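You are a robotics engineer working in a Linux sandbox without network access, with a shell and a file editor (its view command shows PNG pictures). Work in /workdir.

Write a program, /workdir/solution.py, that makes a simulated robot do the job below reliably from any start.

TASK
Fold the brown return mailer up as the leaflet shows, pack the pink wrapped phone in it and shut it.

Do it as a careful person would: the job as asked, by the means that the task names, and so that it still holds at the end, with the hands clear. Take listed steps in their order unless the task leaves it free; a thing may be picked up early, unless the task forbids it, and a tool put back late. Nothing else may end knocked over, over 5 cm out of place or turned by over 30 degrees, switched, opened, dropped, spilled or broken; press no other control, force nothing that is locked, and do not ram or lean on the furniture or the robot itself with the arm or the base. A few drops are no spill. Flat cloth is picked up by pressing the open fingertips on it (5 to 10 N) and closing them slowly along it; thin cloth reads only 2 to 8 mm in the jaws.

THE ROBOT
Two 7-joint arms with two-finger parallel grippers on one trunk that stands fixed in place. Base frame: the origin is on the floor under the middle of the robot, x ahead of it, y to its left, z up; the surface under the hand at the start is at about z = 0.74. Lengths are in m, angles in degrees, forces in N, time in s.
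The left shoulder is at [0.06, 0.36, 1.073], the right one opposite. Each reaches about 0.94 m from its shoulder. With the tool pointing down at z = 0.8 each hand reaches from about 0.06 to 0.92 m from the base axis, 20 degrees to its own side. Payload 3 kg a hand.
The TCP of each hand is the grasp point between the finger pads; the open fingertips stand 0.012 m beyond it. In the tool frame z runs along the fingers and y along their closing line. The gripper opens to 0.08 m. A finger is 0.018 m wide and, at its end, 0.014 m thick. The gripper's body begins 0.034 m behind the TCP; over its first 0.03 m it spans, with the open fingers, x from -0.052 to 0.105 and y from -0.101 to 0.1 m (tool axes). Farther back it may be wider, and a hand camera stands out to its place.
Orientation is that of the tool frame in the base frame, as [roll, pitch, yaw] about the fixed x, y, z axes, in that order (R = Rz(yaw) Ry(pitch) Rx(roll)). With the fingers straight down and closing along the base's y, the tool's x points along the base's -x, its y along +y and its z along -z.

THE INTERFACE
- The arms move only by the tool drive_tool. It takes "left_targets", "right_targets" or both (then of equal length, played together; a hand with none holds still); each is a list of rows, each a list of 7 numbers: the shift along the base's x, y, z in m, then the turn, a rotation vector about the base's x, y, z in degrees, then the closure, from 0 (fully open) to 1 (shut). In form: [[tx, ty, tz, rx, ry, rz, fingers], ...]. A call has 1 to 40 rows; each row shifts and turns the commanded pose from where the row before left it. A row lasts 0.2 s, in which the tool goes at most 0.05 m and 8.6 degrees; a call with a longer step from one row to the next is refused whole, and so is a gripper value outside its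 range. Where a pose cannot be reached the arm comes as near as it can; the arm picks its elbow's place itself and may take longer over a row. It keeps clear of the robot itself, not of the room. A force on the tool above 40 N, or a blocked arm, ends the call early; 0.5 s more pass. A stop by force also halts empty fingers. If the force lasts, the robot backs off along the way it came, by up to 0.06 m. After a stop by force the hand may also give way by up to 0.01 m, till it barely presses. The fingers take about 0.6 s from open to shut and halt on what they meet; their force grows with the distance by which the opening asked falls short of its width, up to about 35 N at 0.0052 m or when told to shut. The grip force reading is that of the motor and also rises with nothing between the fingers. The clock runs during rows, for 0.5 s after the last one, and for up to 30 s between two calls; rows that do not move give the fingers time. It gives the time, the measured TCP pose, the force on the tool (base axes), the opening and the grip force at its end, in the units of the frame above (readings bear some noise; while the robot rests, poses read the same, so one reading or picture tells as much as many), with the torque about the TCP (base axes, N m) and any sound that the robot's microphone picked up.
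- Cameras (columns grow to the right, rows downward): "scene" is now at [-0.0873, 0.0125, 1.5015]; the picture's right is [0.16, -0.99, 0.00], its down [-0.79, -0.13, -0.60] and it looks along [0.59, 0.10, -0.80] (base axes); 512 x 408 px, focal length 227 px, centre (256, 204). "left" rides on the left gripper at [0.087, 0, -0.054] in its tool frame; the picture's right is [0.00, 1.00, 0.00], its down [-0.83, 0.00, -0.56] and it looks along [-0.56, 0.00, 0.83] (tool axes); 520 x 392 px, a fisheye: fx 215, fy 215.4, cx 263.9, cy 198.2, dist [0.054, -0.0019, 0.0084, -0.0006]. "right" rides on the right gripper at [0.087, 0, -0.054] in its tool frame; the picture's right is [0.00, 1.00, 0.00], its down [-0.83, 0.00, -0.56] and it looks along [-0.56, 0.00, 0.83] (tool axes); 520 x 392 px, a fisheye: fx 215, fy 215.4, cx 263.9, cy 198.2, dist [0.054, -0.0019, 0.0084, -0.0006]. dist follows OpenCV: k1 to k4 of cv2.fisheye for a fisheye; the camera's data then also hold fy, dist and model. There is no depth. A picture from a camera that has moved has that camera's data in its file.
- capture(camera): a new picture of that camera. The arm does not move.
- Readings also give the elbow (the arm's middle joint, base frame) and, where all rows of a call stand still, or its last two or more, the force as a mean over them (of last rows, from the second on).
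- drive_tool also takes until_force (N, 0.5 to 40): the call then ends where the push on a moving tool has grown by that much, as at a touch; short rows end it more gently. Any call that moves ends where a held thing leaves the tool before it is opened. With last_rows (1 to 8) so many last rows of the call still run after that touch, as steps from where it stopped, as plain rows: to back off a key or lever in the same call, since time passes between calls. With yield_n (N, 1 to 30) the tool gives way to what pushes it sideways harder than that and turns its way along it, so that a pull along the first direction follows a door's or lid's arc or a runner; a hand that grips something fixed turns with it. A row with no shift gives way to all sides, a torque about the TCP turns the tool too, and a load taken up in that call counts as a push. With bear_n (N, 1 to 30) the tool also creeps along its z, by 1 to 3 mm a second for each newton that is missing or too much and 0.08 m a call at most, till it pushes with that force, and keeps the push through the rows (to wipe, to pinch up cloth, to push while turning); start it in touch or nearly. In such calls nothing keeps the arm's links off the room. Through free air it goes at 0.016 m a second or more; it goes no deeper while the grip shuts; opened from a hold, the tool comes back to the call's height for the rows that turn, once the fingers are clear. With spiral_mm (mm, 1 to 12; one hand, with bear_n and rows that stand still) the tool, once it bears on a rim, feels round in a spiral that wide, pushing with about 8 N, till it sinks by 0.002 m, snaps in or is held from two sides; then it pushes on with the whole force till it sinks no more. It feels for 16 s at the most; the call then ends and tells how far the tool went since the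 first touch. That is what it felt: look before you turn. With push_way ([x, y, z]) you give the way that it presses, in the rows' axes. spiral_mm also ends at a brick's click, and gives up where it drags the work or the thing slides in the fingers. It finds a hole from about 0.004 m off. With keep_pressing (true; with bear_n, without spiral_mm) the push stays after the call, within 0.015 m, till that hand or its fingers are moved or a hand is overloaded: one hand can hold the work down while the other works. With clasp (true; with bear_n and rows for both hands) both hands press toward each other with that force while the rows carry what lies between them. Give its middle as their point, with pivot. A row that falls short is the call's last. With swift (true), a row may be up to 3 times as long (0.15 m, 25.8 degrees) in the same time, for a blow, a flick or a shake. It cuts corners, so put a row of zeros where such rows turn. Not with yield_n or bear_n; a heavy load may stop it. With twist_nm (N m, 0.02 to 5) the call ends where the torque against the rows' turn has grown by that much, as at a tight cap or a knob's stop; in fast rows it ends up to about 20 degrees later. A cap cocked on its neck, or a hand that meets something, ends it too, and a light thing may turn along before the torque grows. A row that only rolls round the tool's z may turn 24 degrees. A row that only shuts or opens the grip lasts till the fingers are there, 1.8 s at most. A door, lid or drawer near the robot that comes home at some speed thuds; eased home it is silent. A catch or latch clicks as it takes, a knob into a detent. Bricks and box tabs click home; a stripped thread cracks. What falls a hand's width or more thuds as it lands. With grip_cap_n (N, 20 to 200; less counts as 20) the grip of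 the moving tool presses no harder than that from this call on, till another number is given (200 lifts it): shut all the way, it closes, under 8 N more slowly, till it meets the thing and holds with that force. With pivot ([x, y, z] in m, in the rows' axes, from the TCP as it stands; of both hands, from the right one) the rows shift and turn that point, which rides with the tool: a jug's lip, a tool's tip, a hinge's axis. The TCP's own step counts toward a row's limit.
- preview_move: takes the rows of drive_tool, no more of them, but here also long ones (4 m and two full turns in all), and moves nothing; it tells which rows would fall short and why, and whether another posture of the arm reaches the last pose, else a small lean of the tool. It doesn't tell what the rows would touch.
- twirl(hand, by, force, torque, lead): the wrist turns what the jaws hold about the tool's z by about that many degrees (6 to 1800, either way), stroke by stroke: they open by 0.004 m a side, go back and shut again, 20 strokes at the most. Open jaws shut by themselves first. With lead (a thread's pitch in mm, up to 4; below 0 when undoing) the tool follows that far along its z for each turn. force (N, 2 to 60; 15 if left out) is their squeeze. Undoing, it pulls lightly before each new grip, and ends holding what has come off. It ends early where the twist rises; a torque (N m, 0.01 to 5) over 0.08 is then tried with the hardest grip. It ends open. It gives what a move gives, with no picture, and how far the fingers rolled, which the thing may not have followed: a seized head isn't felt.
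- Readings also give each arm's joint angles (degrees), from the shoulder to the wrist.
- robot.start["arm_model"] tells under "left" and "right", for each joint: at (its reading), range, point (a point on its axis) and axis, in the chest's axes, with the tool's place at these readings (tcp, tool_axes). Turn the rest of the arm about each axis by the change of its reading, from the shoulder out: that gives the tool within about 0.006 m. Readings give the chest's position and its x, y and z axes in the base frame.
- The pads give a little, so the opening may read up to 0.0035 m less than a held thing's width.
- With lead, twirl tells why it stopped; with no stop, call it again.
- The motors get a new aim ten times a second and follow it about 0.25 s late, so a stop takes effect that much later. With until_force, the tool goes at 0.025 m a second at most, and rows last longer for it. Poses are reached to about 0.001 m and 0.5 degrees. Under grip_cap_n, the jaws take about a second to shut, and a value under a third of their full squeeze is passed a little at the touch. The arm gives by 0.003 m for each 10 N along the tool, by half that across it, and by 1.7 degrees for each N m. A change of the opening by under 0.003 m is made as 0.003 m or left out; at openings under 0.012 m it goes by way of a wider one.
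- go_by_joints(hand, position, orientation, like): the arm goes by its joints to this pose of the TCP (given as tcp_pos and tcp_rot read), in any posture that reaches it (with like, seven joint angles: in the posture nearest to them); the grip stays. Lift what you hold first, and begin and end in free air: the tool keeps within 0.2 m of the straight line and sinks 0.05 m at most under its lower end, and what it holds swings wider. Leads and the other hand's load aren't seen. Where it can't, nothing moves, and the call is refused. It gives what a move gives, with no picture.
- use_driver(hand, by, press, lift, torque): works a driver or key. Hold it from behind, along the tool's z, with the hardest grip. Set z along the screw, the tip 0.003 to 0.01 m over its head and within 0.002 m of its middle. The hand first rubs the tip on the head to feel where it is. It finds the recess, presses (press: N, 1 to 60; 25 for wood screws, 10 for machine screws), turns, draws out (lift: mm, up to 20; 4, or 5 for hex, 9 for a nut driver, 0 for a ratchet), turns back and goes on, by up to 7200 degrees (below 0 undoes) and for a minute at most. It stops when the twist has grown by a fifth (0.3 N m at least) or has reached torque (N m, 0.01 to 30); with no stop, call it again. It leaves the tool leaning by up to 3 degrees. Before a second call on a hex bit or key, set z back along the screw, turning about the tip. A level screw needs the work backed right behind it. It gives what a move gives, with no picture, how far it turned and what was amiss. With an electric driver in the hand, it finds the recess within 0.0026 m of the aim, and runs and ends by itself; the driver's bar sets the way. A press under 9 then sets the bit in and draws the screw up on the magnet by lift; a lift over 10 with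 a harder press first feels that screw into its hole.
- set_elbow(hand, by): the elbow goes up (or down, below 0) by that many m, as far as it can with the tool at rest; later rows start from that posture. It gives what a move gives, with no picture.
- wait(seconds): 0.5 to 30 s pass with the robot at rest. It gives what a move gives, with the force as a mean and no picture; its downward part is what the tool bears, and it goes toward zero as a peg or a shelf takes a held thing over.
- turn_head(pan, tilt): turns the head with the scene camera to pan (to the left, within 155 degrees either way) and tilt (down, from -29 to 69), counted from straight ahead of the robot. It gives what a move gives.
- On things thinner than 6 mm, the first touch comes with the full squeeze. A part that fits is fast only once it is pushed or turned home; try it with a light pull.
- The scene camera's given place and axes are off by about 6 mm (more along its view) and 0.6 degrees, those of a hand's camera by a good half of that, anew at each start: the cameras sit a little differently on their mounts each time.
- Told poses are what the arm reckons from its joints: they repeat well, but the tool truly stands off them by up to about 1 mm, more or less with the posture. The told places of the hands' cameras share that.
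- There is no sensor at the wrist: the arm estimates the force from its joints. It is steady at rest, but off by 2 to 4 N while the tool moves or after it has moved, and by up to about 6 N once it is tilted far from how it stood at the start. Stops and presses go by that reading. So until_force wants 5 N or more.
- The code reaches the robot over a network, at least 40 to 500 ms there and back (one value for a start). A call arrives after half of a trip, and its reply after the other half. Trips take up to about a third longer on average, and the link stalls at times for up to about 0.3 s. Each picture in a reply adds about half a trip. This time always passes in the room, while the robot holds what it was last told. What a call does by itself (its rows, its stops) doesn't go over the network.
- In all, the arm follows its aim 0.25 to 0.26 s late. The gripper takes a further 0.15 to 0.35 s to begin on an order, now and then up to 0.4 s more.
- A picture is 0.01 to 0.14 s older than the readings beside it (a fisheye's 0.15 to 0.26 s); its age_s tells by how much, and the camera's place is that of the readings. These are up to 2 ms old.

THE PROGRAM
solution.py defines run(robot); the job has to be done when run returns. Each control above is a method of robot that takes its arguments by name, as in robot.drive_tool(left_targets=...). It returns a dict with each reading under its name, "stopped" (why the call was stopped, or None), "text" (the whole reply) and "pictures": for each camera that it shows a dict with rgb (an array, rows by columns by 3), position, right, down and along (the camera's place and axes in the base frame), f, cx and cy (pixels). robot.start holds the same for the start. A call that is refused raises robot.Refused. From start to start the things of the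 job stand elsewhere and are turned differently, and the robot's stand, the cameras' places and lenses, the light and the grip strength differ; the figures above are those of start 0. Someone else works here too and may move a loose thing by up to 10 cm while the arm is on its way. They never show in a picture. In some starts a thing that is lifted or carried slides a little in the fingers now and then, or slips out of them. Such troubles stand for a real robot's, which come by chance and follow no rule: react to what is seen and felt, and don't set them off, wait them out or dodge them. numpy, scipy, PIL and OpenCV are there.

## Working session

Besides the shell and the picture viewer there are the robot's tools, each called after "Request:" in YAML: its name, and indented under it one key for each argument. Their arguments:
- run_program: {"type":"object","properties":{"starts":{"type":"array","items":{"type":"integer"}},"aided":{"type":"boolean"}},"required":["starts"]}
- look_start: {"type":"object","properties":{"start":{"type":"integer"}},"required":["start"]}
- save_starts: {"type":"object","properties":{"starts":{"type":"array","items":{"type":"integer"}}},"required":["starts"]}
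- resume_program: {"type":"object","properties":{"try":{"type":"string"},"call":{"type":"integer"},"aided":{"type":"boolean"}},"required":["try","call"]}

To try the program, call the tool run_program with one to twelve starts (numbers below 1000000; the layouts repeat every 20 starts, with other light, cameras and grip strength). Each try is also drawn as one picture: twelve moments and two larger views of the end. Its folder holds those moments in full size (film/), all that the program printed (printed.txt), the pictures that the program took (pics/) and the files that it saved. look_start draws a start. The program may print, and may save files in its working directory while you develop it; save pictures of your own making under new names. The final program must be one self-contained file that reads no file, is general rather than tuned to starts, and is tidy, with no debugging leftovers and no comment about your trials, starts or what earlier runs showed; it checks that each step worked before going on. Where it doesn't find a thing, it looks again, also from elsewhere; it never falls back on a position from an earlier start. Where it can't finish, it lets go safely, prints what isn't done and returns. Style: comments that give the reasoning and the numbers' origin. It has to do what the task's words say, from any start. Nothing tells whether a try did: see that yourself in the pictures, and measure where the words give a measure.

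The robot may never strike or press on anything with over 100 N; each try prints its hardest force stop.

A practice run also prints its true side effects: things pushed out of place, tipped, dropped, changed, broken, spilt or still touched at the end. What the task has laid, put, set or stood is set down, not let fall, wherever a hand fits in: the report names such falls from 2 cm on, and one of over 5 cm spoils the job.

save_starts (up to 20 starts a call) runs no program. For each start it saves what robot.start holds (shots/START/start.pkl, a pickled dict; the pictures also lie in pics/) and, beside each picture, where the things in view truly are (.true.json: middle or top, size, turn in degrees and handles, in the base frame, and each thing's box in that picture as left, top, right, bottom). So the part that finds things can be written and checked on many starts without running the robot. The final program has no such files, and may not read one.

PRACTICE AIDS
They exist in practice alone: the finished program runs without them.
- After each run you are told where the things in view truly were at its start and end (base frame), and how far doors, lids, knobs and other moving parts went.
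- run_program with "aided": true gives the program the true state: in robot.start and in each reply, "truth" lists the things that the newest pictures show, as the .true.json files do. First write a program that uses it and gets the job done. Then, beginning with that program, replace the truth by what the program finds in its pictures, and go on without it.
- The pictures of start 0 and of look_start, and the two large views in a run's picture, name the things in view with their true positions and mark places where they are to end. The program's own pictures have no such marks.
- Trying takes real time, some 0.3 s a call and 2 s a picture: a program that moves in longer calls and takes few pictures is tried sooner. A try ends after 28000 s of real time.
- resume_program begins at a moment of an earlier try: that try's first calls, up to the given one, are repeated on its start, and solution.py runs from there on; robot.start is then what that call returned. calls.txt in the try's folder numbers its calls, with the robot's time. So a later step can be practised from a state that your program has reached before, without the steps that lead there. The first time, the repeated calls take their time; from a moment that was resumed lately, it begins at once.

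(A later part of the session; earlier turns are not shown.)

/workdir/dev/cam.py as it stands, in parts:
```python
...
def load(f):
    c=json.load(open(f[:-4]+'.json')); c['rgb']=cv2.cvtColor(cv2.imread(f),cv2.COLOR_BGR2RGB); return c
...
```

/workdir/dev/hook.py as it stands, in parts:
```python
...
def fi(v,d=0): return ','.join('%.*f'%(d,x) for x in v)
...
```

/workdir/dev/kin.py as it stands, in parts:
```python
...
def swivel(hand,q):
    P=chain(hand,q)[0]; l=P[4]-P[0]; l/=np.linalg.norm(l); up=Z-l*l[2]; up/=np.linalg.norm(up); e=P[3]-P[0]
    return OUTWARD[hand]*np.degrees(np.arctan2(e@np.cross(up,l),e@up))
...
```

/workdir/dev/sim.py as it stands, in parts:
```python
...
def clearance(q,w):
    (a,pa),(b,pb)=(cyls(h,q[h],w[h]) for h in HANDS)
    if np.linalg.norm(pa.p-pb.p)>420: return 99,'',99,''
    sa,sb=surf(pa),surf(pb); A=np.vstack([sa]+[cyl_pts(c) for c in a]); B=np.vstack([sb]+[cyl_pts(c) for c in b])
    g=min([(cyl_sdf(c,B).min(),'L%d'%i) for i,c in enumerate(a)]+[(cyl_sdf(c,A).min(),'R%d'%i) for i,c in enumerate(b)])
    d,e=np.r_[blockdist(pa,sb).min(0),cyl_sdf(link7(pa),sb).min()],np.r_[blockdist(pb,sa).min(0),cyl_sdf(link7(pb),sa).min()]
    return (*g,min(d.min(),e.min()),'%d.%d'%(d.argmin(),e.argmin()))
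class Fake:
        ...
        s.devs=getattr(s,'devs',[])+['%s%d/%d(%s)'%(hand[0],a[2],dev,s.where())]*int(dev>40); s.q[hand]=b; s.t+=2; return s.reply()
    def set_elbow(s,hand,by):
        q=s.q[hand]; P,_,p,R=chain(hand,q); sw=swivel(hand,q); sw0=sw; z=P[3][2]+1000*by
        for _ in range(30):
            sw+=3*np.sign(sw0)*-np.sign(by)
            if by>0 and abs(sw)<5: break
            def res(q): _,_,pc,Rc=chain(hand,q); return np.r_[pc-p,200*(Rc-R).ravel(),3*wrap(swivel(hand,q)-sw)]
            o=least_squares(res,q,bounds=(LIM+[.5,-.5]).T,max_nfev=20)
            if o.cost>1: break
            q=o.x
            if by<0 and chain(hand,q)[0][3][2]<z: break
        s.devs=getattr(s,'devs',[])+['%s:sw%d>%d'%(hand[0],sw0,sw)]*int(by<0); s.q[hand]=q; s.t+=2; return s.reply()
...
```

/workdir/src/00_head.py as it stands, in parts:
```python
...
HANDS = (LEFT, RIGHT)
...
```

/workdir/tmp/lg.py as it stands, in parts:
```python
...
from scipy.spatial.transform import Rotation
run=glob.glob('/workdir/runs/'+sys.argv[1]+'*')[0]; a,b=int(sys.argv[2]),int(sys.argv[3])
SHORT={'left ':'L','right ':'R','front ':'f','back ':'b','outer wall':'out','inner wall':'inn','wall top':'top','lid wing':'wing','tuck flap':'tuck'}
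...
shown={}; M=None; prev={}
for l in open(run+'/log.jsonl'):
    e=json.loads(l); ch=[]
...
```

Request:
run_program:
  starts: [0,1,2,3]
  aided: true

```text
start 0: the program ran to its end; ended at 720 s after 355 calls; force stops 2, the hardest at 42 N; side effects: none; picture: runs/099_start0/film.png
truly, at the start (base frame, m): brown return mailer middle [0.511, 0.178, 0.741], turned 48.0 degrees; pink wrapped phone middle [0.455, -0.095, 0.751], turned -7.0 degrees; brown return mailer inside top [0.508, 0.181, 0.743], turned 48.0 degrees; brown return mailer right back ear middle [0.533, 0.31, 0.741], turned to 0.0 degrees (shut 90.0, open 0.0); brown return mailer right lid wing middle [0.467, 0.35, 0.741], turned to 0.0 degrees (shut 90.0, open 0.0); brown return mailer right inner wall middle [0.623, 0.302, 0.741], turned to 0.0 degrees (shut 90.0, open 0.0); brown return mailer right wall top middle [0.607, 0.283, 0.741], turned to 0.0 degrees (shut 90.0, open 0.0); red front shell middle [0.564, -0.268, 0.751], turned -90.0 degrees; brown return mailer right outer wall middle [0.589, 0.264, 0.741], turned to -0.0 degrees (shut 90.0, open 0.0); brown return mailer back wall middle [0.456, 0.228, 0.741], turned to -0.0 degrees (shut 90.0, open 0.0); brown return mailer right front ear middle [0.64, 0.212, 0.741], turned to -0.0 degrees (shut 90.0, open 0.0); brown return mailer lid middle [0.403, 0.277, 0.741], turned to -0.0 degrees (shut 90.0, open 0.0); green keypad board middle [0.564, -0.353, 0.754], turned -90.0 degrees; brown return mailer tuck flap middle [0.352, 0.324, 0.741], turned to -0.0 degrees (shut 90.0, open 0.0); white keypad middle [0.424, -0.268, 0.756], turned -90.0 degrees; brown return mailer left front ear middle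 [0.489, 0.047, 0.741], turned to -0.0 degrees (shut 90.0, open 0.0)
truly, at the end (base frame, m): brown return mailer middle [0.466, 0.15, 0.741], turned -90.0 degrees; pink wrapped phone middle [0.354, -0.14, 0.751], turned 90.0 degrees; brown return mailer inside top [0.47, 0.15, 0.743], turned -90.0 degrees; brown return mailer right lid wing middle [0.519, 0.052, 0.838], turned to -0.1 degrees (shut 90.0, open 0.0); brown return mailer left lid wing middle [0.519, 0.247, 0.838], turned to -0.1 degrees (shut 90.0, open 0.0); brown return mailer left inner wall middle [0.467, 0.263, 0.8], turned to 3.4 degrees (shut 90.0, open 0.0); brown return mailer tuck flap middle [0.519, 0.15, 0.905], turned to 0.1 degrees (shut 90.0, open 0.0); brown return mailer right wall top middle [0.466, 0.06, 0.787], turned to 82.7 degrees (shut 90.0, open 0.0); brown return mailer left wall top middle [0.467, 0.273, 0.777], turned to 63.8 degrees (shut 90.0, open 0.0); brown return mailer lid middle [0.519, 0.15, 0.836], turned to 0.7 degrees (shut 90.0, open 0.0); brown return mailer right outer wall middle [0.466, 0.056, 0.764], turned to 89.4 degrees (shut 90.0, open 0.0); brown return mailer right inner wall middle [0.466, 0.063, 0.766], turned to 96.3 degrees (shut 90.0, open 0.0); brown return mailer left outer wall middle [0.467, 0.259, 0.758], turned to 46.4 degrees (shut 90.0, open 0.0); brown return mailer left back ear middle [0.497, 0.242, 0.763], turned to 84.9 degrees (shut 90.0, open 0.0); brown return mailer left front ear middle [0.436, 0.241, 0.763], turned to 87.6 degrees (shut 90.0, open 0.0); brown return mailer back wall middle [0.518, 0.15, 0.764], turned to 89.1 degrees (shut 90.0, open 0.0)
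truly, parts that move: brown return mailer right back ear turns from 90 (shut) to 0 (open) degrees: 0 at the start, -17.3 to 161.3 on the way, 89.4 at the end; brown return mailer right lid wing turns from 90 (shut) to 0 (open) degrees: 0 at the start, -0.1 to 0.2 on the way, -0.1 at the end; brown return mailer right inner wall turns from 90 (shut) to 0 (open) degrees: 0 at the start, -0.2 to 106.2 on the way, 96.3 at the end; brown return mailer right wall top turns from 90 (shut) to 0 (open) degrees: 0 at the start, -0.4 to 97.3 on the way, 82.7 at the end; brown return mailer right outer wall turns from 90 (shut) to 0 (open) degrees: -0 at the start, -0 to 90.6 on the way, 89.4 at the end; brown return mailer back wall turns from 90 (shut) to 0 (open) degrees: -0 at the start, -0 to 144.1 on the way, 89.1 at the end; brown return mailer right front ear turns from 90 (shut) to 0 (open) degrees: -0 at the start, -21.4 to 167.7 on the way, 89.4 at the end; brown return mailer lid turns from 90 (shut) to 0 (open) degrees: -0 at the start, -1.8 to 8.5 on the way, 0.7 at the end
  spots ['460,110', '465,150', '410,90'] tab 740.2,740.5
 2:n33 511,179,48   ; 2:n48 521,166,38   ; 2:n61 502,158,15   ; 2:n75 461,127,0   ; 2:n87 461,111,0   ; 3:n112 461,136,0   fwall=84/85; 4:n131 460,104,1  s0.79 fwall=92/85 bwall=83/84; 5:n149 480,149,-90   ; 5:n165 476,149,-90   ;Trying again to fold the ears in: a pose is out of reach
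 6:n187 465,172,-98   Rfear=85/75 Rbear=69/61; 6:n205 465,172,-98   Rfear=90/88 Rbear=86/85; 7:n227 465,172,-98   Lfear=95/88 Lbear=85/84; 8:n276 462,172,-98  s0.73 ;Trying again to roll the side walls over: stopped in row 3 (right hand): the force on the tool passed its limit at 40 N (the readings are from after the stop); the commanded pose is now the measured one
 9:n303 460,173,-98   Ltop=81/56 Linn=115/26;Trying again to roll the side walls over: stopped in row 6 (left hand): the force on the tool passed its limit at 42 N (the readings are from after the stop); the commanded pose is now the measured one
 9:n324 458,171,-98   Ltop=2/64 Linn=69/4;Trying again to roll the side walls over: the mailer has been moved
 9:n338 451,135,-105   Ltop=3/64 Linn=69/3; 9:n355 466,150,-90   Ltop=3/64 Linn=69/3;NOT DONE roll the side walls over it does not work after several tries

start 1: the program ran to its end; ended at 130 s after 69 calls; force stops 0; side effects: none; picture: runs/099_start1/film.png
truly, at the start (base frame, m): brown return mailer middle [0.461, 0.094, 0.741], turned 118.0 degrees; pink wrapped phone middle [0.529, -0.228, 0.751], turned 158.0 degrees; brown return mailer inside top [0.458, 0.092, 0.743], turned 118.0 degrees; brown return mailer right front ear middle [0.472, 0.227, 0.741], turned to -0.0 degrees (shut 90.0, open 0.0); red front shell middle [0.564, -0.368, 0.751], turned -90.0 degrees; brown return mailer front wall middle [0.526, 0.129, 0.741], turned to 0.0 degrees (shut 90.0, open 0.0); brown return mailer right outer wall middle [0.406, 0.196, 0.741], turned to -0.0 degrees (shut 90.0, open 0.0); brown return mailer right wall top middle [0.393, 0.219, 0.741], turned to 0.0 degrees (shut 90.0, open 0.0); brown return mailer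 right inner wall middle [0.381, 0.241, 0.741], turned to 0.0 degrees (shut 90.0, open 0.0); brown return mailer left inner wall middle [0.541, -0.053, 0.741], turned to 0.0 degrees (shut 90.0, open 0.0); brown return mailer left wall top middle [0.529, -0.031, 0.741], turned to -0.0 degrees (shut 90.0, open 0.0); white keypad middle [0.424, -0.368, 0.756], turned -90.0 degrees; green keypad board middle [0.564, -0.453, 0.754], turned -90.0 degrees; brown return mailer left outer wall middle [0.516, -0.008, 0.741], turned to -0.0 degrees (shut 90.0, open 0.0); brown return mailer left back ear middle [0.45, -0.039, 0.741], turned to 0.0 degrees (shut 90.0, open 0.0); brown return mailer right back ear middle [0.344, 0.158, 0.741], turned to 0.0 degrees (shut 90.0, open 0.0)
truly, at the end (base frame, m): brown return mailer middle [0.46, 0.079, 0.742], turned 102.0 degrees; pink wrapped phone middle [0.607, -0.248, 0.751], turned -150.0 degrees; brown return mailer inside top [0.456, 0.078, 0.743], turned 102.0 degrees; brown return mailer right outer wall middle [0.437, 0.193, 0.742], turned to 0.5 degrees (shut 90.0, open 0.0); brown return mailer right wall top middle [0.432, 0.218, 0.742], turned to 1.2 degrees (shut 90.0, open 0.0); brown return mailer right inner wall middle [0.427, 0.243, 0.743], turned to 1.3 degrees (shut 90.0, open 0.0); brown return mailer left inner wall middle [0.494, -0.084, 0.743], turned to 1.3 degrees (shut 90.0, open 0.0); brown return mailer right front ear middle [0.509, 0.203, 0.742], turned to 0.1 degrees (shut 90.0, open 0.0); brown return mailer left wall top middle [0.489, -0.06, 0.742], turned to 1.3 degrees (shut 90.0, open 0.0); brown return mailer right back ear middle [0.366, 0.174, 0.742], turned to 0.0 degrees (shut 90.0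, open 0.0); brown return mailer left back ear middle [0.412, -0.045, 0.742], turned to 0.0 degrees (shut 90.0, open 0.0); brown return mailer left outer wall middle [0.484, -0.034, 0.742], turned to 0.2 degrees (shut 90.0, open 0.0); brown return mailer front wall middle [0.532, 0.094, 0.742], turned to 0.1 degrees (shut 90.0, open 0.0); brown return mailer left lid wing middle [0.335, -0.047, 0.742], turned to 0.0 degrees (shut 90.0, open 0.0); brown return mailer back wall middle [0.388, 0.064, 0.742], turned to -0.0 degrees (shut 90.0, open 0.0); brown return mailer left front ear middle [0.554, -0.016, 0.742], turned to 0.0 degrees (shut 90.0, open 0.0)
truly, parts that move: brown return mailer right front ear turns from 90 (shut) to 0 (open) degrees: -0 at the start, -0 to 0.1 on the way, 0.1 at the end; brown return mailer front wall turns from 90 (shut) to 0 (open) degrees: 0 at the start, 0 to 0.1 on the way, 0.1 at the end; brown return mailer right outer wall turns from 90 (shut) to 0 (open) degrees: -0 at the start, -0 to 2.3 on the way, 0.5 at the end; brown return mailer right wall top turns from 90 (shut) to 0 (open) degrees: 0 at the start, 0 to 1.2 on the way, 1.2 at the end; brown return mailer right inner wall turns from 90 (shut) to 0 (open) degrees: 0 at the start, 0 to 1.3 on the way, 1.3 at the end; brown return mailer left inner wall turns from 90 (shut) to 0 (open) degrees: 0 at the start, 0 to 1.3 on the way, 1.3 at the end; brown return mailer left wall top turns from 90 (shut) to 0 (open) degrees: -0 at the start, -0 to 1.3 on the way, 1.3 at the end; brown return mailer left outer wall turns from 90 (shut) to 0 (open) degrees: -0 at the start, -0 to 2.8 on the way, 0.2 at the end
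Trying again to find the mailer and the phone: stopped in row 2 (left hand): the arm was blocked (arm near the other arm); the commanded pose is now the measured one
  spots ['470,110', '465,60', '410,90'] tab 740.0,740.0
 2:n49 461,94,118  s0.79 ;  look failed the mailer is not to be seen where it should be
NOT DONE slide the blank to a free spot the mailer is not to be seen where it should be

start 2: the program ran to its end; ended at 446 s after 209 calls; force stops 0; side effects: none; picture: runs/099_start2/film.png
truly, at the start (base frame, m): brown return mailer middle [0.411, 0.101, 0.741], turned -28.0 degrees; pink wrapped phone middle [0.456, -0.101, 0.751], turned 1.0 degrees; brown return mailer inside top [0.413, 0.105, 0.743], turned -28.0 degrees; brown return mailer tuck flap middle [0.513, 0.291, 0.741], turned to -0.0 degrees (shut 90.0, open 0.0); brown return mailer lid middle [0.48, 0.231, 0.741], turned to -0.0 degrees (shut 90.0, open 0.0); brown return mailer left lid wing middle [0.395, 0.278, 0.741], turned to 0.0 degrees (shut 90.0, open 0.0); brown return mailer right inner wall middle [0.558, 0.023, 0.741], turned to 0.0 degrees (shut 90.0, open 0.0); brown return mailer right front ear middle [0.476, -0.015, 0.741], turned to -0.0 degrees (shut 90.0, open 0.0); brown return mailer right wall top middle [0.536, 0.035, 0.741], turned to 0.0 degrees (shut 90.0, open 0.0); brown return mailer right lid wing middle [0.567, 0.186, 0.741], turned to 0.0 degrees (shut 90.0, open 0.0); brown return mailer right outer wall middle [0.513, 0.047, 0.741], turned to -0.0 degrees (shut 90.0, open 0.0); brown return mailer back wall middle [0.446, 0.167, 0.741], turned to -0.0 degrees (shut 90.0, open 0.0); leaflet middle [0.726, 0.158, 0.873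], turned -99.0 degrees; brown return mailer left back ear middle [0.347, 0.218, 0.741], turned to 0.0 degrees (shut 90.0, open 0.0); red front shell middle [0.464, -0.318, 0.751], turned -90.0 degrees; tape dispenser middle [0.81, -0.23, 0.776], turned -98.0 degrees
truly, at the end (base frame, m): brown return mailer middle [0.407, 0.13, 0.742], turned -99.0 degrees; pink wrapped phone middle [0.574, -0.191, 0.751], turned 30.0 degrees; brown return mailer inside top [0.411, 0.13, 0.743], turned -99.0 degrees; brown return mailer left lid wing middle [0.478, 0.218, 0.838], turned to -0.1 degrees (shut 90.0, open 0.0); brown return mailer right lid wing middle [0.448, 0.025, 0.838], turned to 0.2 degrees (shut 90.0, open 0.0); brown return mailer tuck flap middle [0.467, 0.121, 0.905], turned to 0.6 degrees (shut 90.0, open 0.0); brown return mailer lid middle [0.463, 0.122, 0.836], turned to 0.5 degrees (shut 90.0, open 0.0); brown return mailer left back ear middle [0.481, 0.231, 0.762], turned to -13.6 degrees (shut 90.0, open 0.0); brown return mailer right back ear middle [0.425, 0.024, 0.764], turned to 56.9 degrees (shut 90.0, open 0.0); brown return mailer left front ear middle [0.364, 0.249, 0.762], turned to -12.2 degrees (shut 90.0, open 0.0); brown return mailer left wall top middle [0.428, 0.27, 0.742], turned to 0.0 degrees (shut 90.0, open 0.0); brown return mailer left inner wall middle [0.432, 0.295, 0.742], turned to 0.0 degrees (shut 90.0, open 0.0); brown return mailer left outer wall middle [0.424, 0.245, 0.742], turned to 0.0 degrees (shut 90.0, open 0.0); brown return mailer right inner wall middle [0.381, -0.035, 0.742], turned to 0.0 degrees (shut 90.0, open 0.0); brown return mailer right wall top middle [0.385, -0.01, 0.741], turned to 0.0 degrees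 (shut 90.0, open 0.0); brown return mailer right front ear middle [0.359, 0.043, 0.766], turned to 80.9 degrees (shut 90.0, open 0.0)
truly, parts that move: brown return mailer tuck flap turns from 90 (shut) to 0 (open) degrees: -0 at the start, -0 to 3.7 on the way, 0.6 at the end; brown return mailer lid turns from 90 (shut) to 0 (open) degrees: -0 at the start, -0 to 8 on the way, 0.5 at the end; brown return mailer left lid wing turns from 90 (shut) to 0 (open) degrees: 0 at the start, -0.1 to 0.1 on the way, -0.1 at the end; brown return mailer right inner wall turns from 90 (shut) to 0 (open) degrees: 0 at the start, 0 to 0 on the way, 0 at the end; brown return mailer right front ear turns from 90 (shut) to 0 (open) degrees: -0 at the start, -29.6 to 151 on the way, 80.9 at the end; brown return mailer right wall top turns from 90 (shut) to 0 (open) degrees: 0 at the start, 0 to 0 on the way, 0 at the end; brown return mailer right lid wing turns from 90 (shut) to 0 (open) degrees: 0 at the start, 0 to 0.2 on the way, 0.2 at the end; brown return mailer right outer wall turns from 90 (shut) to 0 (open) degrees: -0 at the start, -0 to 2 on the way, 0 at the end
  spots ['400,110', '405,110', '380,-10'] tab 739.7,740.0
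 2:n34 411,101,-28   ; 2:n48 400,111,-0   ; 3:n69 400,145,-2   fwall=69/71 Rfear=24/0 Lfear=20/0; 3:n94 400,164,-2   fwall=88/87; 4:n114 399,137,-2   bwall=88/88; 5:n132 407,111,-91   ;Trying again to fold the ears in: a pose is out of reach
 6:n154 395,133,-99  s0.71 Rfear=85/76 Rbear=60/57;Trying again to fold the ears in: a pose is out of reach
 6:n173 392,145,-103   Rfear=85/76 Rbear=64/57; 6:n191 419,111,-90   Rfear=85/76 Rbear=63/57;Trying again to fold the ears in: a pose is out of reach
 6:n209 407,130,-99   Rfear=88/81 Rbear=65/57;NOT DONE fold the ears in it does not work after several tries

start 3: the program ran to its end; ended at 769 s after 393 calls; force stops 1, the hardest at 40 N; side effects: none; picture: runs/099_start3/film.png
truly, at the start (base frame, m): brown return mailer middle [0.469, 0.141, 0.741], turned -39.0 degrees; pink wrapped phone middle [0.502, -0.094, 0.751], turned 8.0 degrees; brown return mailer inside top [0.472, 0.144, 0.743], turned -39.0 degrees; red front shell middle [0.564, -0.218, 0.751], turned -90.0 degrees; brown return mailer right inner wall middle [0.599, 0.035, 0.741], turned to 0.0 degrees (shut 90.0, open 0.0); green keypad board middle [0.564, -0.303, 0.754], turned -90.0 degrees; brown return mailer tuck flap middle [0.606, 0.307, 0.741], turned to -0.0 degrees (shut 90.0, open 0.0); brown return mailer lid middle [0.562, 0.254, 0.741], turned to -0.0 degrees (shut 90.0, open 0.0); brown return mailer left lid wing middle [0.488, 0.317, 0.741], turned to 0.0 degrees (shut 90.0, open 0.0); brown return mailer right wall top middle [0.579, 0.051, 0.741], turned to 0.0 degrees (shut 90.0, open 0.0); brown return mailer right front ear middle [0.51, 0.013, 0.741], turned to -0.0 degrees (shut 90.0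, open 0.0); brown return mailer back wall middle [0.516, 0.198, 0.741], turned to -0.0 degrees (shut 90.0, open 0.0); brown return mailer left back ear middle [0.429, 0.268, 0.741], turned to 0.0 degrees (shut 90.0, open 0.0); brown return mailer right outer wall middle [0.559, 0.067, 0.741], turned to -0.0 degrees (shut 90.0, open 0.0); brown return mailer right lid wing middle [0.639, 0.193, 0.741], turned to 0.0 degrees (shut 90.0, open 0.0); large parts board middle [0.506, -0.304, 0.746], turned -90.0 degrees
truly, at the end (base frame, m): brown return mailer left wall top middle [0.458, 0.289, 0.787], turned to 84.2 degrees (shut 90.0, open 0.0); brown return mailer right wall top middle [0.456, 0.109, 0.787], turned to 84.0 degrees (shut 90.0, open 0.0); brown return mailer left outer wall middle [0.458, 0.292, 0.764], turned to 89.4 degrees (shut 90.0, open 0.0); brown return mailer left lid wing middle [0.457, 0.277, 0.769], turned to 103.3 degrees (shut 90.0, open 0.0); brown return mailer left inner wall middle [0.458, 0.285, 0.765], turned to 94.9 degrees (shut 90.0, open 0.0); brown return mailer right outer wall middle [0.456, 0.105, 0.764], turned to 89.4 degrees (shut 90.0, open 0.0); brown return mailer right lid wing middle [0.456, 0.12, 0.769], turned to 101.3 degrees (shut 90.0, open 0.0); brown return mailer right inner wall middle [0.456, 0.112, 0.765], turned to 95.0 degrees (shut 90.0, open 0.0); brown return mailer lid middle [0.458, 0.199, 0.784], turned to 91.4 degrees (shut 90.0, open 0.0); brown return mailer front wall middle [0.405, 0.199, 0.764], turned to 89.3 degrees (shut 90.0, open 0.0); brown return mailer back wall middle [0.508, 0.198, 0.764], turned to 91.0 degrees (shut 90.0, open 0.0); white keypad middle [0.424, -0.218, 0.756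], turned -90.0 degrees; red front shell middle [0.564, -0.218, 0.751], turned -90.0 degrees; small display middle [0.424, -0.303, 0.755], turned -90.0 degrees; large parts board middle [0.506, -0.304, 0.746], turned -90.0 degrees; green keypad board middle [0.564, -0.303, 0.754], turned -90.0 degrees
truly, parts that move: brown return mailer right inner wall turns from 90 (shut) to 0 (open) degrees: 0 at the start, 0 to 107.2 on the way, 95 at the end; brown return mailer tuck flap turns from 90 (shut) to 0 (open) degrees: -0 at the start, -0 to 116.9 on the way, 88 at the end; brown return mailer lid turns from 90 (shut) to 0 (open) degrees: -0 at the start, -61.6 to 91.4 on the way, 91.4 at the end; brown return mailer left lid wing turns from 90 (shut) to 0 (open) degrees: 0 at the start, -0.2 to 172 on the way, 103.3 at the end; brown return mailer right wall top turns from 90 (shut) to 0 (open) degrees: 0 at the start, 0 to 98.7 on the way, 84 at the end; brown return mailer right front ear turns from 90 (shut) to 0 (open) degrees: -0 at the start, -31.5 to 164.2 on the way, 89.4 at the end; brown return mailer back wall turns from 90 (shut) to 0 (open) degrees: -0 at the start, -0 to 145.9 on the way, 91 at the end; brown return mailer left back ear turns from 90 (shut) to 0 (open) degrees: 0 at the start, -22.5 to 164.2 on the way, 89.4 at the end
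  spots ['460,110', '465,200', '420,120'] tab 739.9,739.9
 2:n33 469,141,-39   ; 2:n47 460,111,0   ;Trying again to raise the front wall: stopped in row 15 (right hand): the force on the tool passed its limit at 40 N (the readings are from after the stop); the commanded pose is now the measured one
 3:n67 460,111,0   fwall=2/1; 3:n95 460,134,0   fwall=88/88; 4:n113 459,106,0  s0.79 bwall=85/86; 5:n131 472,200,-90   ; 6:n152 472,200,-90   Rfear=89/85 Rbear=85/86; 7:n174 472,200,-90   Lfear=95/87 Lbear=91/86; 8:n218 471,199,-90   ; 9:n260 470,199,-90   ;Trying again to pack the phone: a pose is out of reach
 10:n288 469,198,-91   ; 11:n307 473,201,-95   Rtop=96/84 Rwing=102/104; 12:n327 477,197,-91   tuck=57/60 Rtop=96/84 Lwing=105/104; 13:n349 466,197,-91   lid=74/73 Rtop=96/84 Rwing=89/104 Lwing=89/103; 13:n371 456,198,-91   lid=73/73 Rtop=96/84 Rwing=89/104 Lwing=89/103; 13:n393 458,199,-91   lid=83/91 Rtop=96/84 Lwing=91/103;DONE
```

```bash
cd /workdir; cat > tmp/stops.py <<'P'
import sys,json,glob,subprocess
for run in sorted(sum([glob.glob('/workdir/runs/'+a+'*') for a in sys.argv[1:]],[])):
    name=run.split('/')[-1]
    for l in open(run+'/log.jsonl'):
        e=json.loads(l)
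        x=[s for s in e['extra'] if ('out of reach' in s and e['call']!='set_elbow') or s.startswith('stopped in') or 'thud' in s]
        if x:
            o=subprocess.run(['python3','/workdir/tmp/lg.py',name+'/.',str(e['n']),str(e['n']),'-q'],capture_output=True,text=True).stdout
            o=o.split('|'); import re
            print(name[4:],re.sub(r' \w+=-?\d+','',o[0]),'|',o[1].split()[0],' '.join(s.replace('out of reach, approached as far as the arm can','OOR').replace('the force on the tool passed its limit at','F').replace(' (the readings are from after the stop)','').replace('; the commanded pose is now the measured one','')[:200] for s in x))
P
sed -i "s|run=glob.glob('/workdir/runs/'+sys.argv\[1\]+'\*')\[0\]|run=(glob.glob('/workdir/runs/'+sys.argv[1])+glob.glob('/workdir/runs/'+sys.argv[1]+'*'))[0]|" tmp/lg.py; python3 tmp/stops.py 099
```

```text
start0 177 driv 370 l:-100,7,16 F0,-4,25 w76 q-111,-36,140,141,81,18,-44 r:120,-24,26 F-3,2,2 w80 q55,33,-9,126,8,20,40   | 477,149,-90 right hand OOR: row 9 (row 9: the arm would meet the other arm; short by 0.005 m and 0.0 degrees)
start0 248 driv 524 l:-62,-53,38 F0,-0,2 w3 q-11,18,26,152,69,21,-153 r:86,-0,24 F-1,1,0 w21 q96,54,-48,111,59,44,21   | 464,173,-98 stopped in row 2 (right hand): the held thing left the tool
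start0 249 driv 525 l:-62,-53,38 F1,1,2 w3 q-11,18,26,152,69,21,-153 r:86,1,24 F-2,2,2 w21 q96,54,-48,111,59,44,21   | 464,173,-98 stopped in row 2 (right hand): the held thing left the tool
start0 253 driv 530 l:-62,-53,38 F2,-0,2 w3 q-11,18,26,152,69,21,-153 r:89,0,25 F-3,2,0 w12 q96,53,-48,112,59,44,20   | 464,172,-98 stopped in row 2 (right hand): the held thing left the tool
start0 294 driv 612 l:-83,1,29 F-1,-1,2 w23 q72,34,-46,143,66,26,-40 r:62,-52,39 F-2,0,2 w3 q27,39,29,130,26,-9,-62   | 461,172,-98 stopped in row 3 (right hand): F 40 N
start0 314 driv 655 l:-88,1,52 F-2,-1,6 w37 q77,31,-52,146,57,26,-32 r:62,-52,39 F-1,3,2 w3 q27,39,28,130,23,-9,-59   | 460,171,-98 stopped in row 6 (left hand): F 42 N
start1 12 driv 21 l:81,21,36 F1,-0,0 w0 q24,19,12,155,39,-1,-64 r:-83,19,36 F-0,0,0 w0 q44,32,-2,123,22,24,-97   | 461,94,118 stopped in row 2 (left hand): the arm was blocked (arm near the other arm)
start2 110 driv 258 l:-30,145,208 F1,-0,-2 w70 q-34,-22,27,163,62,70,-143 r:-196,27,107 F1,0,-2 w72 q90,22,-12,128,-34,32,110   | 399,137,-2 right hand OOR: row 2 (row 2: the arm would meet the other arm; short by 0.038 m and 0.0 degrees)
start2 144 driv 328 l:-99,9,16 F0,-2,28 w76 q-114,-28,154,148,87,7,-44 r:120,-27,25 F1,2,-2 w80 q46,26,0,141,-13,12,59   | 408,111,-90 right hand OOR: row 9 (row 9: the arm would meet the other arm; short by 0.004 m and 0.0 degrees)
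start2 163 driv 366 l:-99,8,16 F1,-3,26 w76 q-84,-45,124,149,99,31,-56 r:137,-21,25 F1,2,0 w80 q45,25,3,142,-19,12,76   | 395,133,-99 right hand OOR: row 7 (row 7: the arm would meet the other arm; short by 0.009 m and 0.0 degrees)
start2 199 driv 428 l:-101,7,16 F-1,-2,30 w76 q-100,-34,140,147,90,15,-43 r:117,-29,25 F1,1,-0 w80 q47,26,-0,139,-9,13,56   | 420,110,-90 right hand OOR: row 10 (row 10: the arm would meet the other arm; short by 0.009 m and 0.0 degrees)
start3 57 driv 100 l:24,78,18 F1,-2,1 w64 q-33,38,42,146,-8,3,-80 r:-23,-127,15 F0,-0,2 w70 q-6,43,33,137,-43,-4,-30   | 460,113,0 stopped in row 15 (right hand): F 40 N
start3 197 driv 410 l:-61,-53,38 F1,-1,1 w3 q-14,17,27,153,78,18,-155 r:90,-1,26 F0,0,1 w11 q15,48,34,106,-42,39,74   | 472,199,-90 stopped in row 4 (right hand): the held thing left the tool
start3 239 driv 483 l:-90,-1,26 F1,0,-0 w11 q69,34,-47,144,67,27,-38 r:61,-53,38 F-1,0,1 w3 q25,41,29,124,17,-3,-63   | 471,199,-90 stopped in row 2 (left hand): the held thing left the tool
start3 279 driv 557 l:-65,-53,41 F-2,-1,6 w3 q-56,30,59,156,54,12,-147 r:10,-36,89 F-1,1,-0 w63 q34,42,24,100,-23,44,-20   | 470,198,-91 right hand OOR: row 4 (row 4: the arm would meet the other arm; short by 0.013 m and 0.0 degrees)
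```

```bash
cd /workdir; export OMP_NUM_THREADS=1; cat tmp/p3.py | head -30; python3 - <<'P'
import pickle
d=pickle.load(open('tmp/tables.pkl','rb')); print(type(d),len(d)); k=list(d)[0] if isinstance(d,dict) else 0; print(k,[type(x) for x in d[k]], d[k][2:] )
P
cat > tmp/g4.py <<'P'
__name__='x'
exec(open('/workdir/dev/sim.py').read())
for run,ns in eval(sys.argv[1]).items():
  for l in open(glob.glob('/workdir/runs/'+run+'*')[0]+'/log.jsonl'):
    e=json.loads(l)
    if e['n'] not in ns: continue
    c=clearance({h:np.array(e[h+'_joint angles']) for h in HANDS},{h:1000*e[h+'_gripper_width'] for h in HANDS})
    print(run,e['n'],'%.0f %s hh %.0f %s'%c,'sw',fi([swivel(h,e[h+'_joint angles']) for h in HANDS]))
P
python3 tmp/g4.py "{'099_start0':[177],'099_start1':[12],'099_start2':[110,144,163,199],'099_start3':[279]}"
```

```text
exec(open('/workdir/dev/off.py').read())
ims=[]
for n,(top,things,s,ph) in pickle.load(open('tmp/tables.pkl','rb')).items():
    tb=mktable(top,things); ph=Phone(*ph)
    im=np.full((*tb.shape,3),60,np.uint8); im[tb.top]=(160,110,60); im[tb.things]=190; im[tb.headroom<0]=255
    im[tb.index(rim(s)[0])]=(0,220,255); im[tb.index(ph.outline())]=(255,0,255)
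    for x in range(200,901,100): im[tb.index(np.array([vec(x,y) for y in range(-600,700,100)]))]=(0,0,255)
    im[tb.index(vec(500,0)+square(5,5))]=(0,0,255)
    im=np.ascontiguousarray(im.transpose(1,0,2)[::-1,::-1][45:215,20:290]); cv2.putText(im,str(n),(3,14),0,0.5,(0,255,255),1); ims.append(im)
cv2.imwrite('tmp/b.png',np.vstack([np.hstack(ims[i:i+5]) for i in range(0,len(ims),5)]))
<class 'dict'> 20
0 [<class 'numpy.ndarray'>, <class 'numpy.ndarray'>, <class 'dict'>, <class 'tuple'>] ({'front': 0.0, 'back': 0.0, 'lid': 0.0, 'tuck': 0.0, 'outer +1': 0.0, 'top +1': 0.0, 'inner +1': 0.0, 'front ear +1': 0.0, 'back ear +1': 0.0, 'wing +1': 0.0, 'outer -1': 0.0, 'top -1': 0.0, 'inner -1': 0.0, 'front ear -1': 0.0, 'back ear -1': 0.0, 'wing -1': 0.0, 'x': np.float64(511.0), 'y': np.float64(178.0), 'z': 740.3, 'yaw': 48.0, 'rock': 0.0}, (array([455., -95.,   0.]), -7.0))
099_start0 177 5 L0 hh 16 0.0 sw -23,-5
099_start1 12 -1 L0 hh 74 2.2 sw 4,-1
099_start2 110 127 R3 hh 86 1.0 sw -10,-5
099_start2 144 5 L0 hh 15 0.0 sw -13,0
099_start2 163 30 R3 hh 33 0.0 sw -38,1
099_start2 199 4 L0 hh 14 0.0 sw -22,-0
099_start3 279 8 R3 hh 19 2.2 sw 27,16
```

```bash
cd /workdir && wc -l src/*.py && cat mk.sh rs.sh && cat dev/job.py && ls runs | tail -12
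```

```text
   59 src/00_head.py
  221 src/10_arms.py
  157 src/20_card.py
  300 src/30_sight.py
  196 src/40_poses.py
  195 src/50_table.py
  200 src/60_watch.py
  464 src/70_job.py
    9 src/90_run.py
 1801 total
#!/bin/bash
# usage: mk.sh [devfile...]  : builds solution.py from src/ (+ dev hooks)
cd /workdir
if [ $# -eq 0 ]; then cat src/*.py > solution.py; else cat src/*.py dev/hook.py "$@" > solution.py; fi
python3 -m py_compile solution.py && echo built $(wc -l < solution.py)
#!/bin/bash
# usage: rs.sh run call "flags" [extra dev files] : builds a solution that resumes from runs/run/snap_call.pkl
cd /workdir
python3 - "$1" "$2" "$3" <<'P'
import sys,glob,zlib,base64
f=glob.glob('runs/%s*/snap_%s.pkl'%(sys.argv[1],sys.argv[2]))[0]
open('dev/c1.py','w').write('RESUME=(%s,"%s")\n%s\n'%(sys.argv[2],base64.b64encode(zlib.compress(open(f,'rb').read())).decode(),sys.argv[3]))
print(f)
P
shift 3
./mk.sh dev/job.py dev/c1.py "$@"
# ---- development runner ----
import pickle, base64, zlib, traceback
TN={'base':'base','front':'fwall','back':'bwall','lid':'lid','tuck':'tuck'}
for s_,n_ in((1,'R'),(-1,'L')):
    for a_,b_ in(('outer','out'),('top','top'),('inner','inn'),('front ear','fear'),('back ear','bear'),('wing','wing')): TN[named(a_,s_)]=n_+b_
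def truestate(T,box):
    m=T['brown return mailer']; s=dict(box,x=1000*m['centre'][0],y=1000*m['centre'][1],yaw=m['yaw'])
    for k,n in TN.items():
        if n in T and 'now' in T[n]: s[k]=T[n]['now']
    s['base']=max(0,np.degrees(np.arcsin(np.clip((1000*m['centre'][2]-741.4)/51.5,-1,1))))
    if s['base']<1.5: s['base']=0
    s['back']-=s['base']; d=spin(Z,s['yaw'])@Y*51.5*(1-cos(s['base'])); s['x']-=d[0]; s['y']-=d[1]
    return s
CHEAT=False; STOP=None; RESUME=None; TRACE=False; RELOOK=False
class Dev(Job):
    def look(self):
        loose=set(self.loose)
        try: super().look()
        except Snag as e:
            print('  look failed',e)
            if not CHEAT: raise
        T=self.robot.T; b=self.box
        if 'brown return mailer' in T:
            t=truestate(T,b)
            KEY={3:['front'],4:['back'],6:ears_of(1),7:ears_of(-1),11:['wing +1'],12:['wing -1','tuck'],13:['lid']}.get(self.stage,[])
            print(' %d:n%d'%(self.stage,self.robot.n-1+self.n0),fi([b[k] for k in PLACE]),'err '+fi([b['x']-t['x'],b['y']-t['y'],wrap(b['yaw']-t['yaw'])],1) if apart(b,t)>2.5 else '','s%.2f'%self.support if self.support<.8 else '',
                  ' '.join('%s=%d/%d'%(TN[k],round(b[k]),round(t[k])) for k in CREASES if k in KEY or abs(b[k]-t[k])>(12 if self.stage>7 else 6)),end=';')
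            if CHEAT and (apart(b,t)>4 or max(abs(b[k]-t[k]) for k in CREASES)>8): self.believe(t); self.loose.clear(); print('   cheat')
        else: print('  look n%d t%.0f'%(self.robot.n-1,self.arms.reply['t']),fi([b[k] for k in PLACE]),'s%.2f'%self.support,' '.join('%s=%d'%(TN[k],round(b[k])) for k in CREASES if k in loose))
        if TRACE: print('   ',jt(self.arms))
        self.snap()
    support=0
    def locate(self,views):
        self.dump('locate',views); r=super().locate(views); self.support=r.support() if r else 0; return r
    def dump(self,tag,views):
        with open('looks.pkl','ab') as f: pickle.dump(dict(tag=tag,n=self.robot.n-1,box=self.box,loose=set(self.loose),mounts={k:v.copy() for k,v in self.mounts.items()}),f)
    def approach(self,targets,**kw):
        b=self.box
        try: super().approach(targets,**kw)
        finally: self.dump('approach',self.views)
        if 'brown return mailer' in self.robot.T:
            t=truestate(self.robot.T,b); e=lambda b:fi([b['x']-t['x'],b['y']-t['y'],wrap(b['yaw']-t['yaw'])],1)
            if apart(self.box,t)>3: print('  glance',e(b),'->',e(self.box),end=';')
    def snap(self):
        d={k:v for k,v in self.__dict__.items() if k not in('robot','arms','views','table','spots','phone')}
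        d=dict(job=d,table=self.table.__dict__,phone=tuple(self.phone),spots=[(n.yaw,len(n.hands),o) for n,o in self.spots],arms=dict(table=self.arms.table,aim={h:tuple(p) for h,p in self.arms.aim.items()}))
        d['table']={k:v for k,v in d['table'].items() if k in('things','top','shape')}
        pickle.dump(d,open('snap_%d.pkl'%(self.robot.n-1+self.n0),'wb'))
    n0=0
    def restore(self,d):
        self.__dict__.update(d['job']); self.box.setdefault('base',0.0); self.phone=Phone(*d['phone']); self.believe(self.box)
        tb=self.table=Table.__new__(Table); tb.__dict__.update(d['table']); tb.cells=block_points(tb.CORNER,tb.FAR_CORNER,tb.CELL).reshape(*tb.shape,3); tb.inside=tb.signed_distance(tb.top); tb.disregard([vec(0,-750)[None]],1)
        N={(n.yaw,len(n.hands)):n for n in(wall_needs(),side_needs(),lid_needs())}; self.spots=[(N[y,k],o) for y,k,o in d['spots']]
        self.arms.table=d['arms']['table']; self.arms.aim={h:Pose(*p) for h,p in d['arms']['aim'].items()}
    def until(self,what,done,step,**kw):
        self.stage=getattr(self,'stage',0)+1
        if self.stage<self.skip: return
        if STOP and self.stage>STOP: raise SystemExit
        super().until(what,done,step,**kw)
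        if self.stage==1: print('  spots',[fi(o[:2]) for n,o in self.spots],'tab',fi(self.arms.table.values(),1)); self.snap()
    skip=0
def run(robot):
    robot=Spy(robot); job=Dev(robot)
    if RESUME:
        d=pickle.loads(zlib.decompress(base64.b64decode(RESUME[1]))); job.restore(d); job.skip=job.stage; job.stage=0; job.n0=RESUME[0]
        k=3-len(job.spots); job.spots=[job.spots[0]]*k+job.spots
    try:
        if RESUME and RELOOK: job.look()
        job.run(); print('DONE')
    except SystemExit: pass
    except (Snag,robot.Refused) as e: print('NOT DONE',job.undone,e); job.let_go()
    except Exception: print(traceback.format_exc()[-900:])
    pass
091_start17
092_start17
093_start17
094_start17
095_start17
096_start17
097_start17
098_start17
099_start0
099_start1
099_start2
099_start3
```

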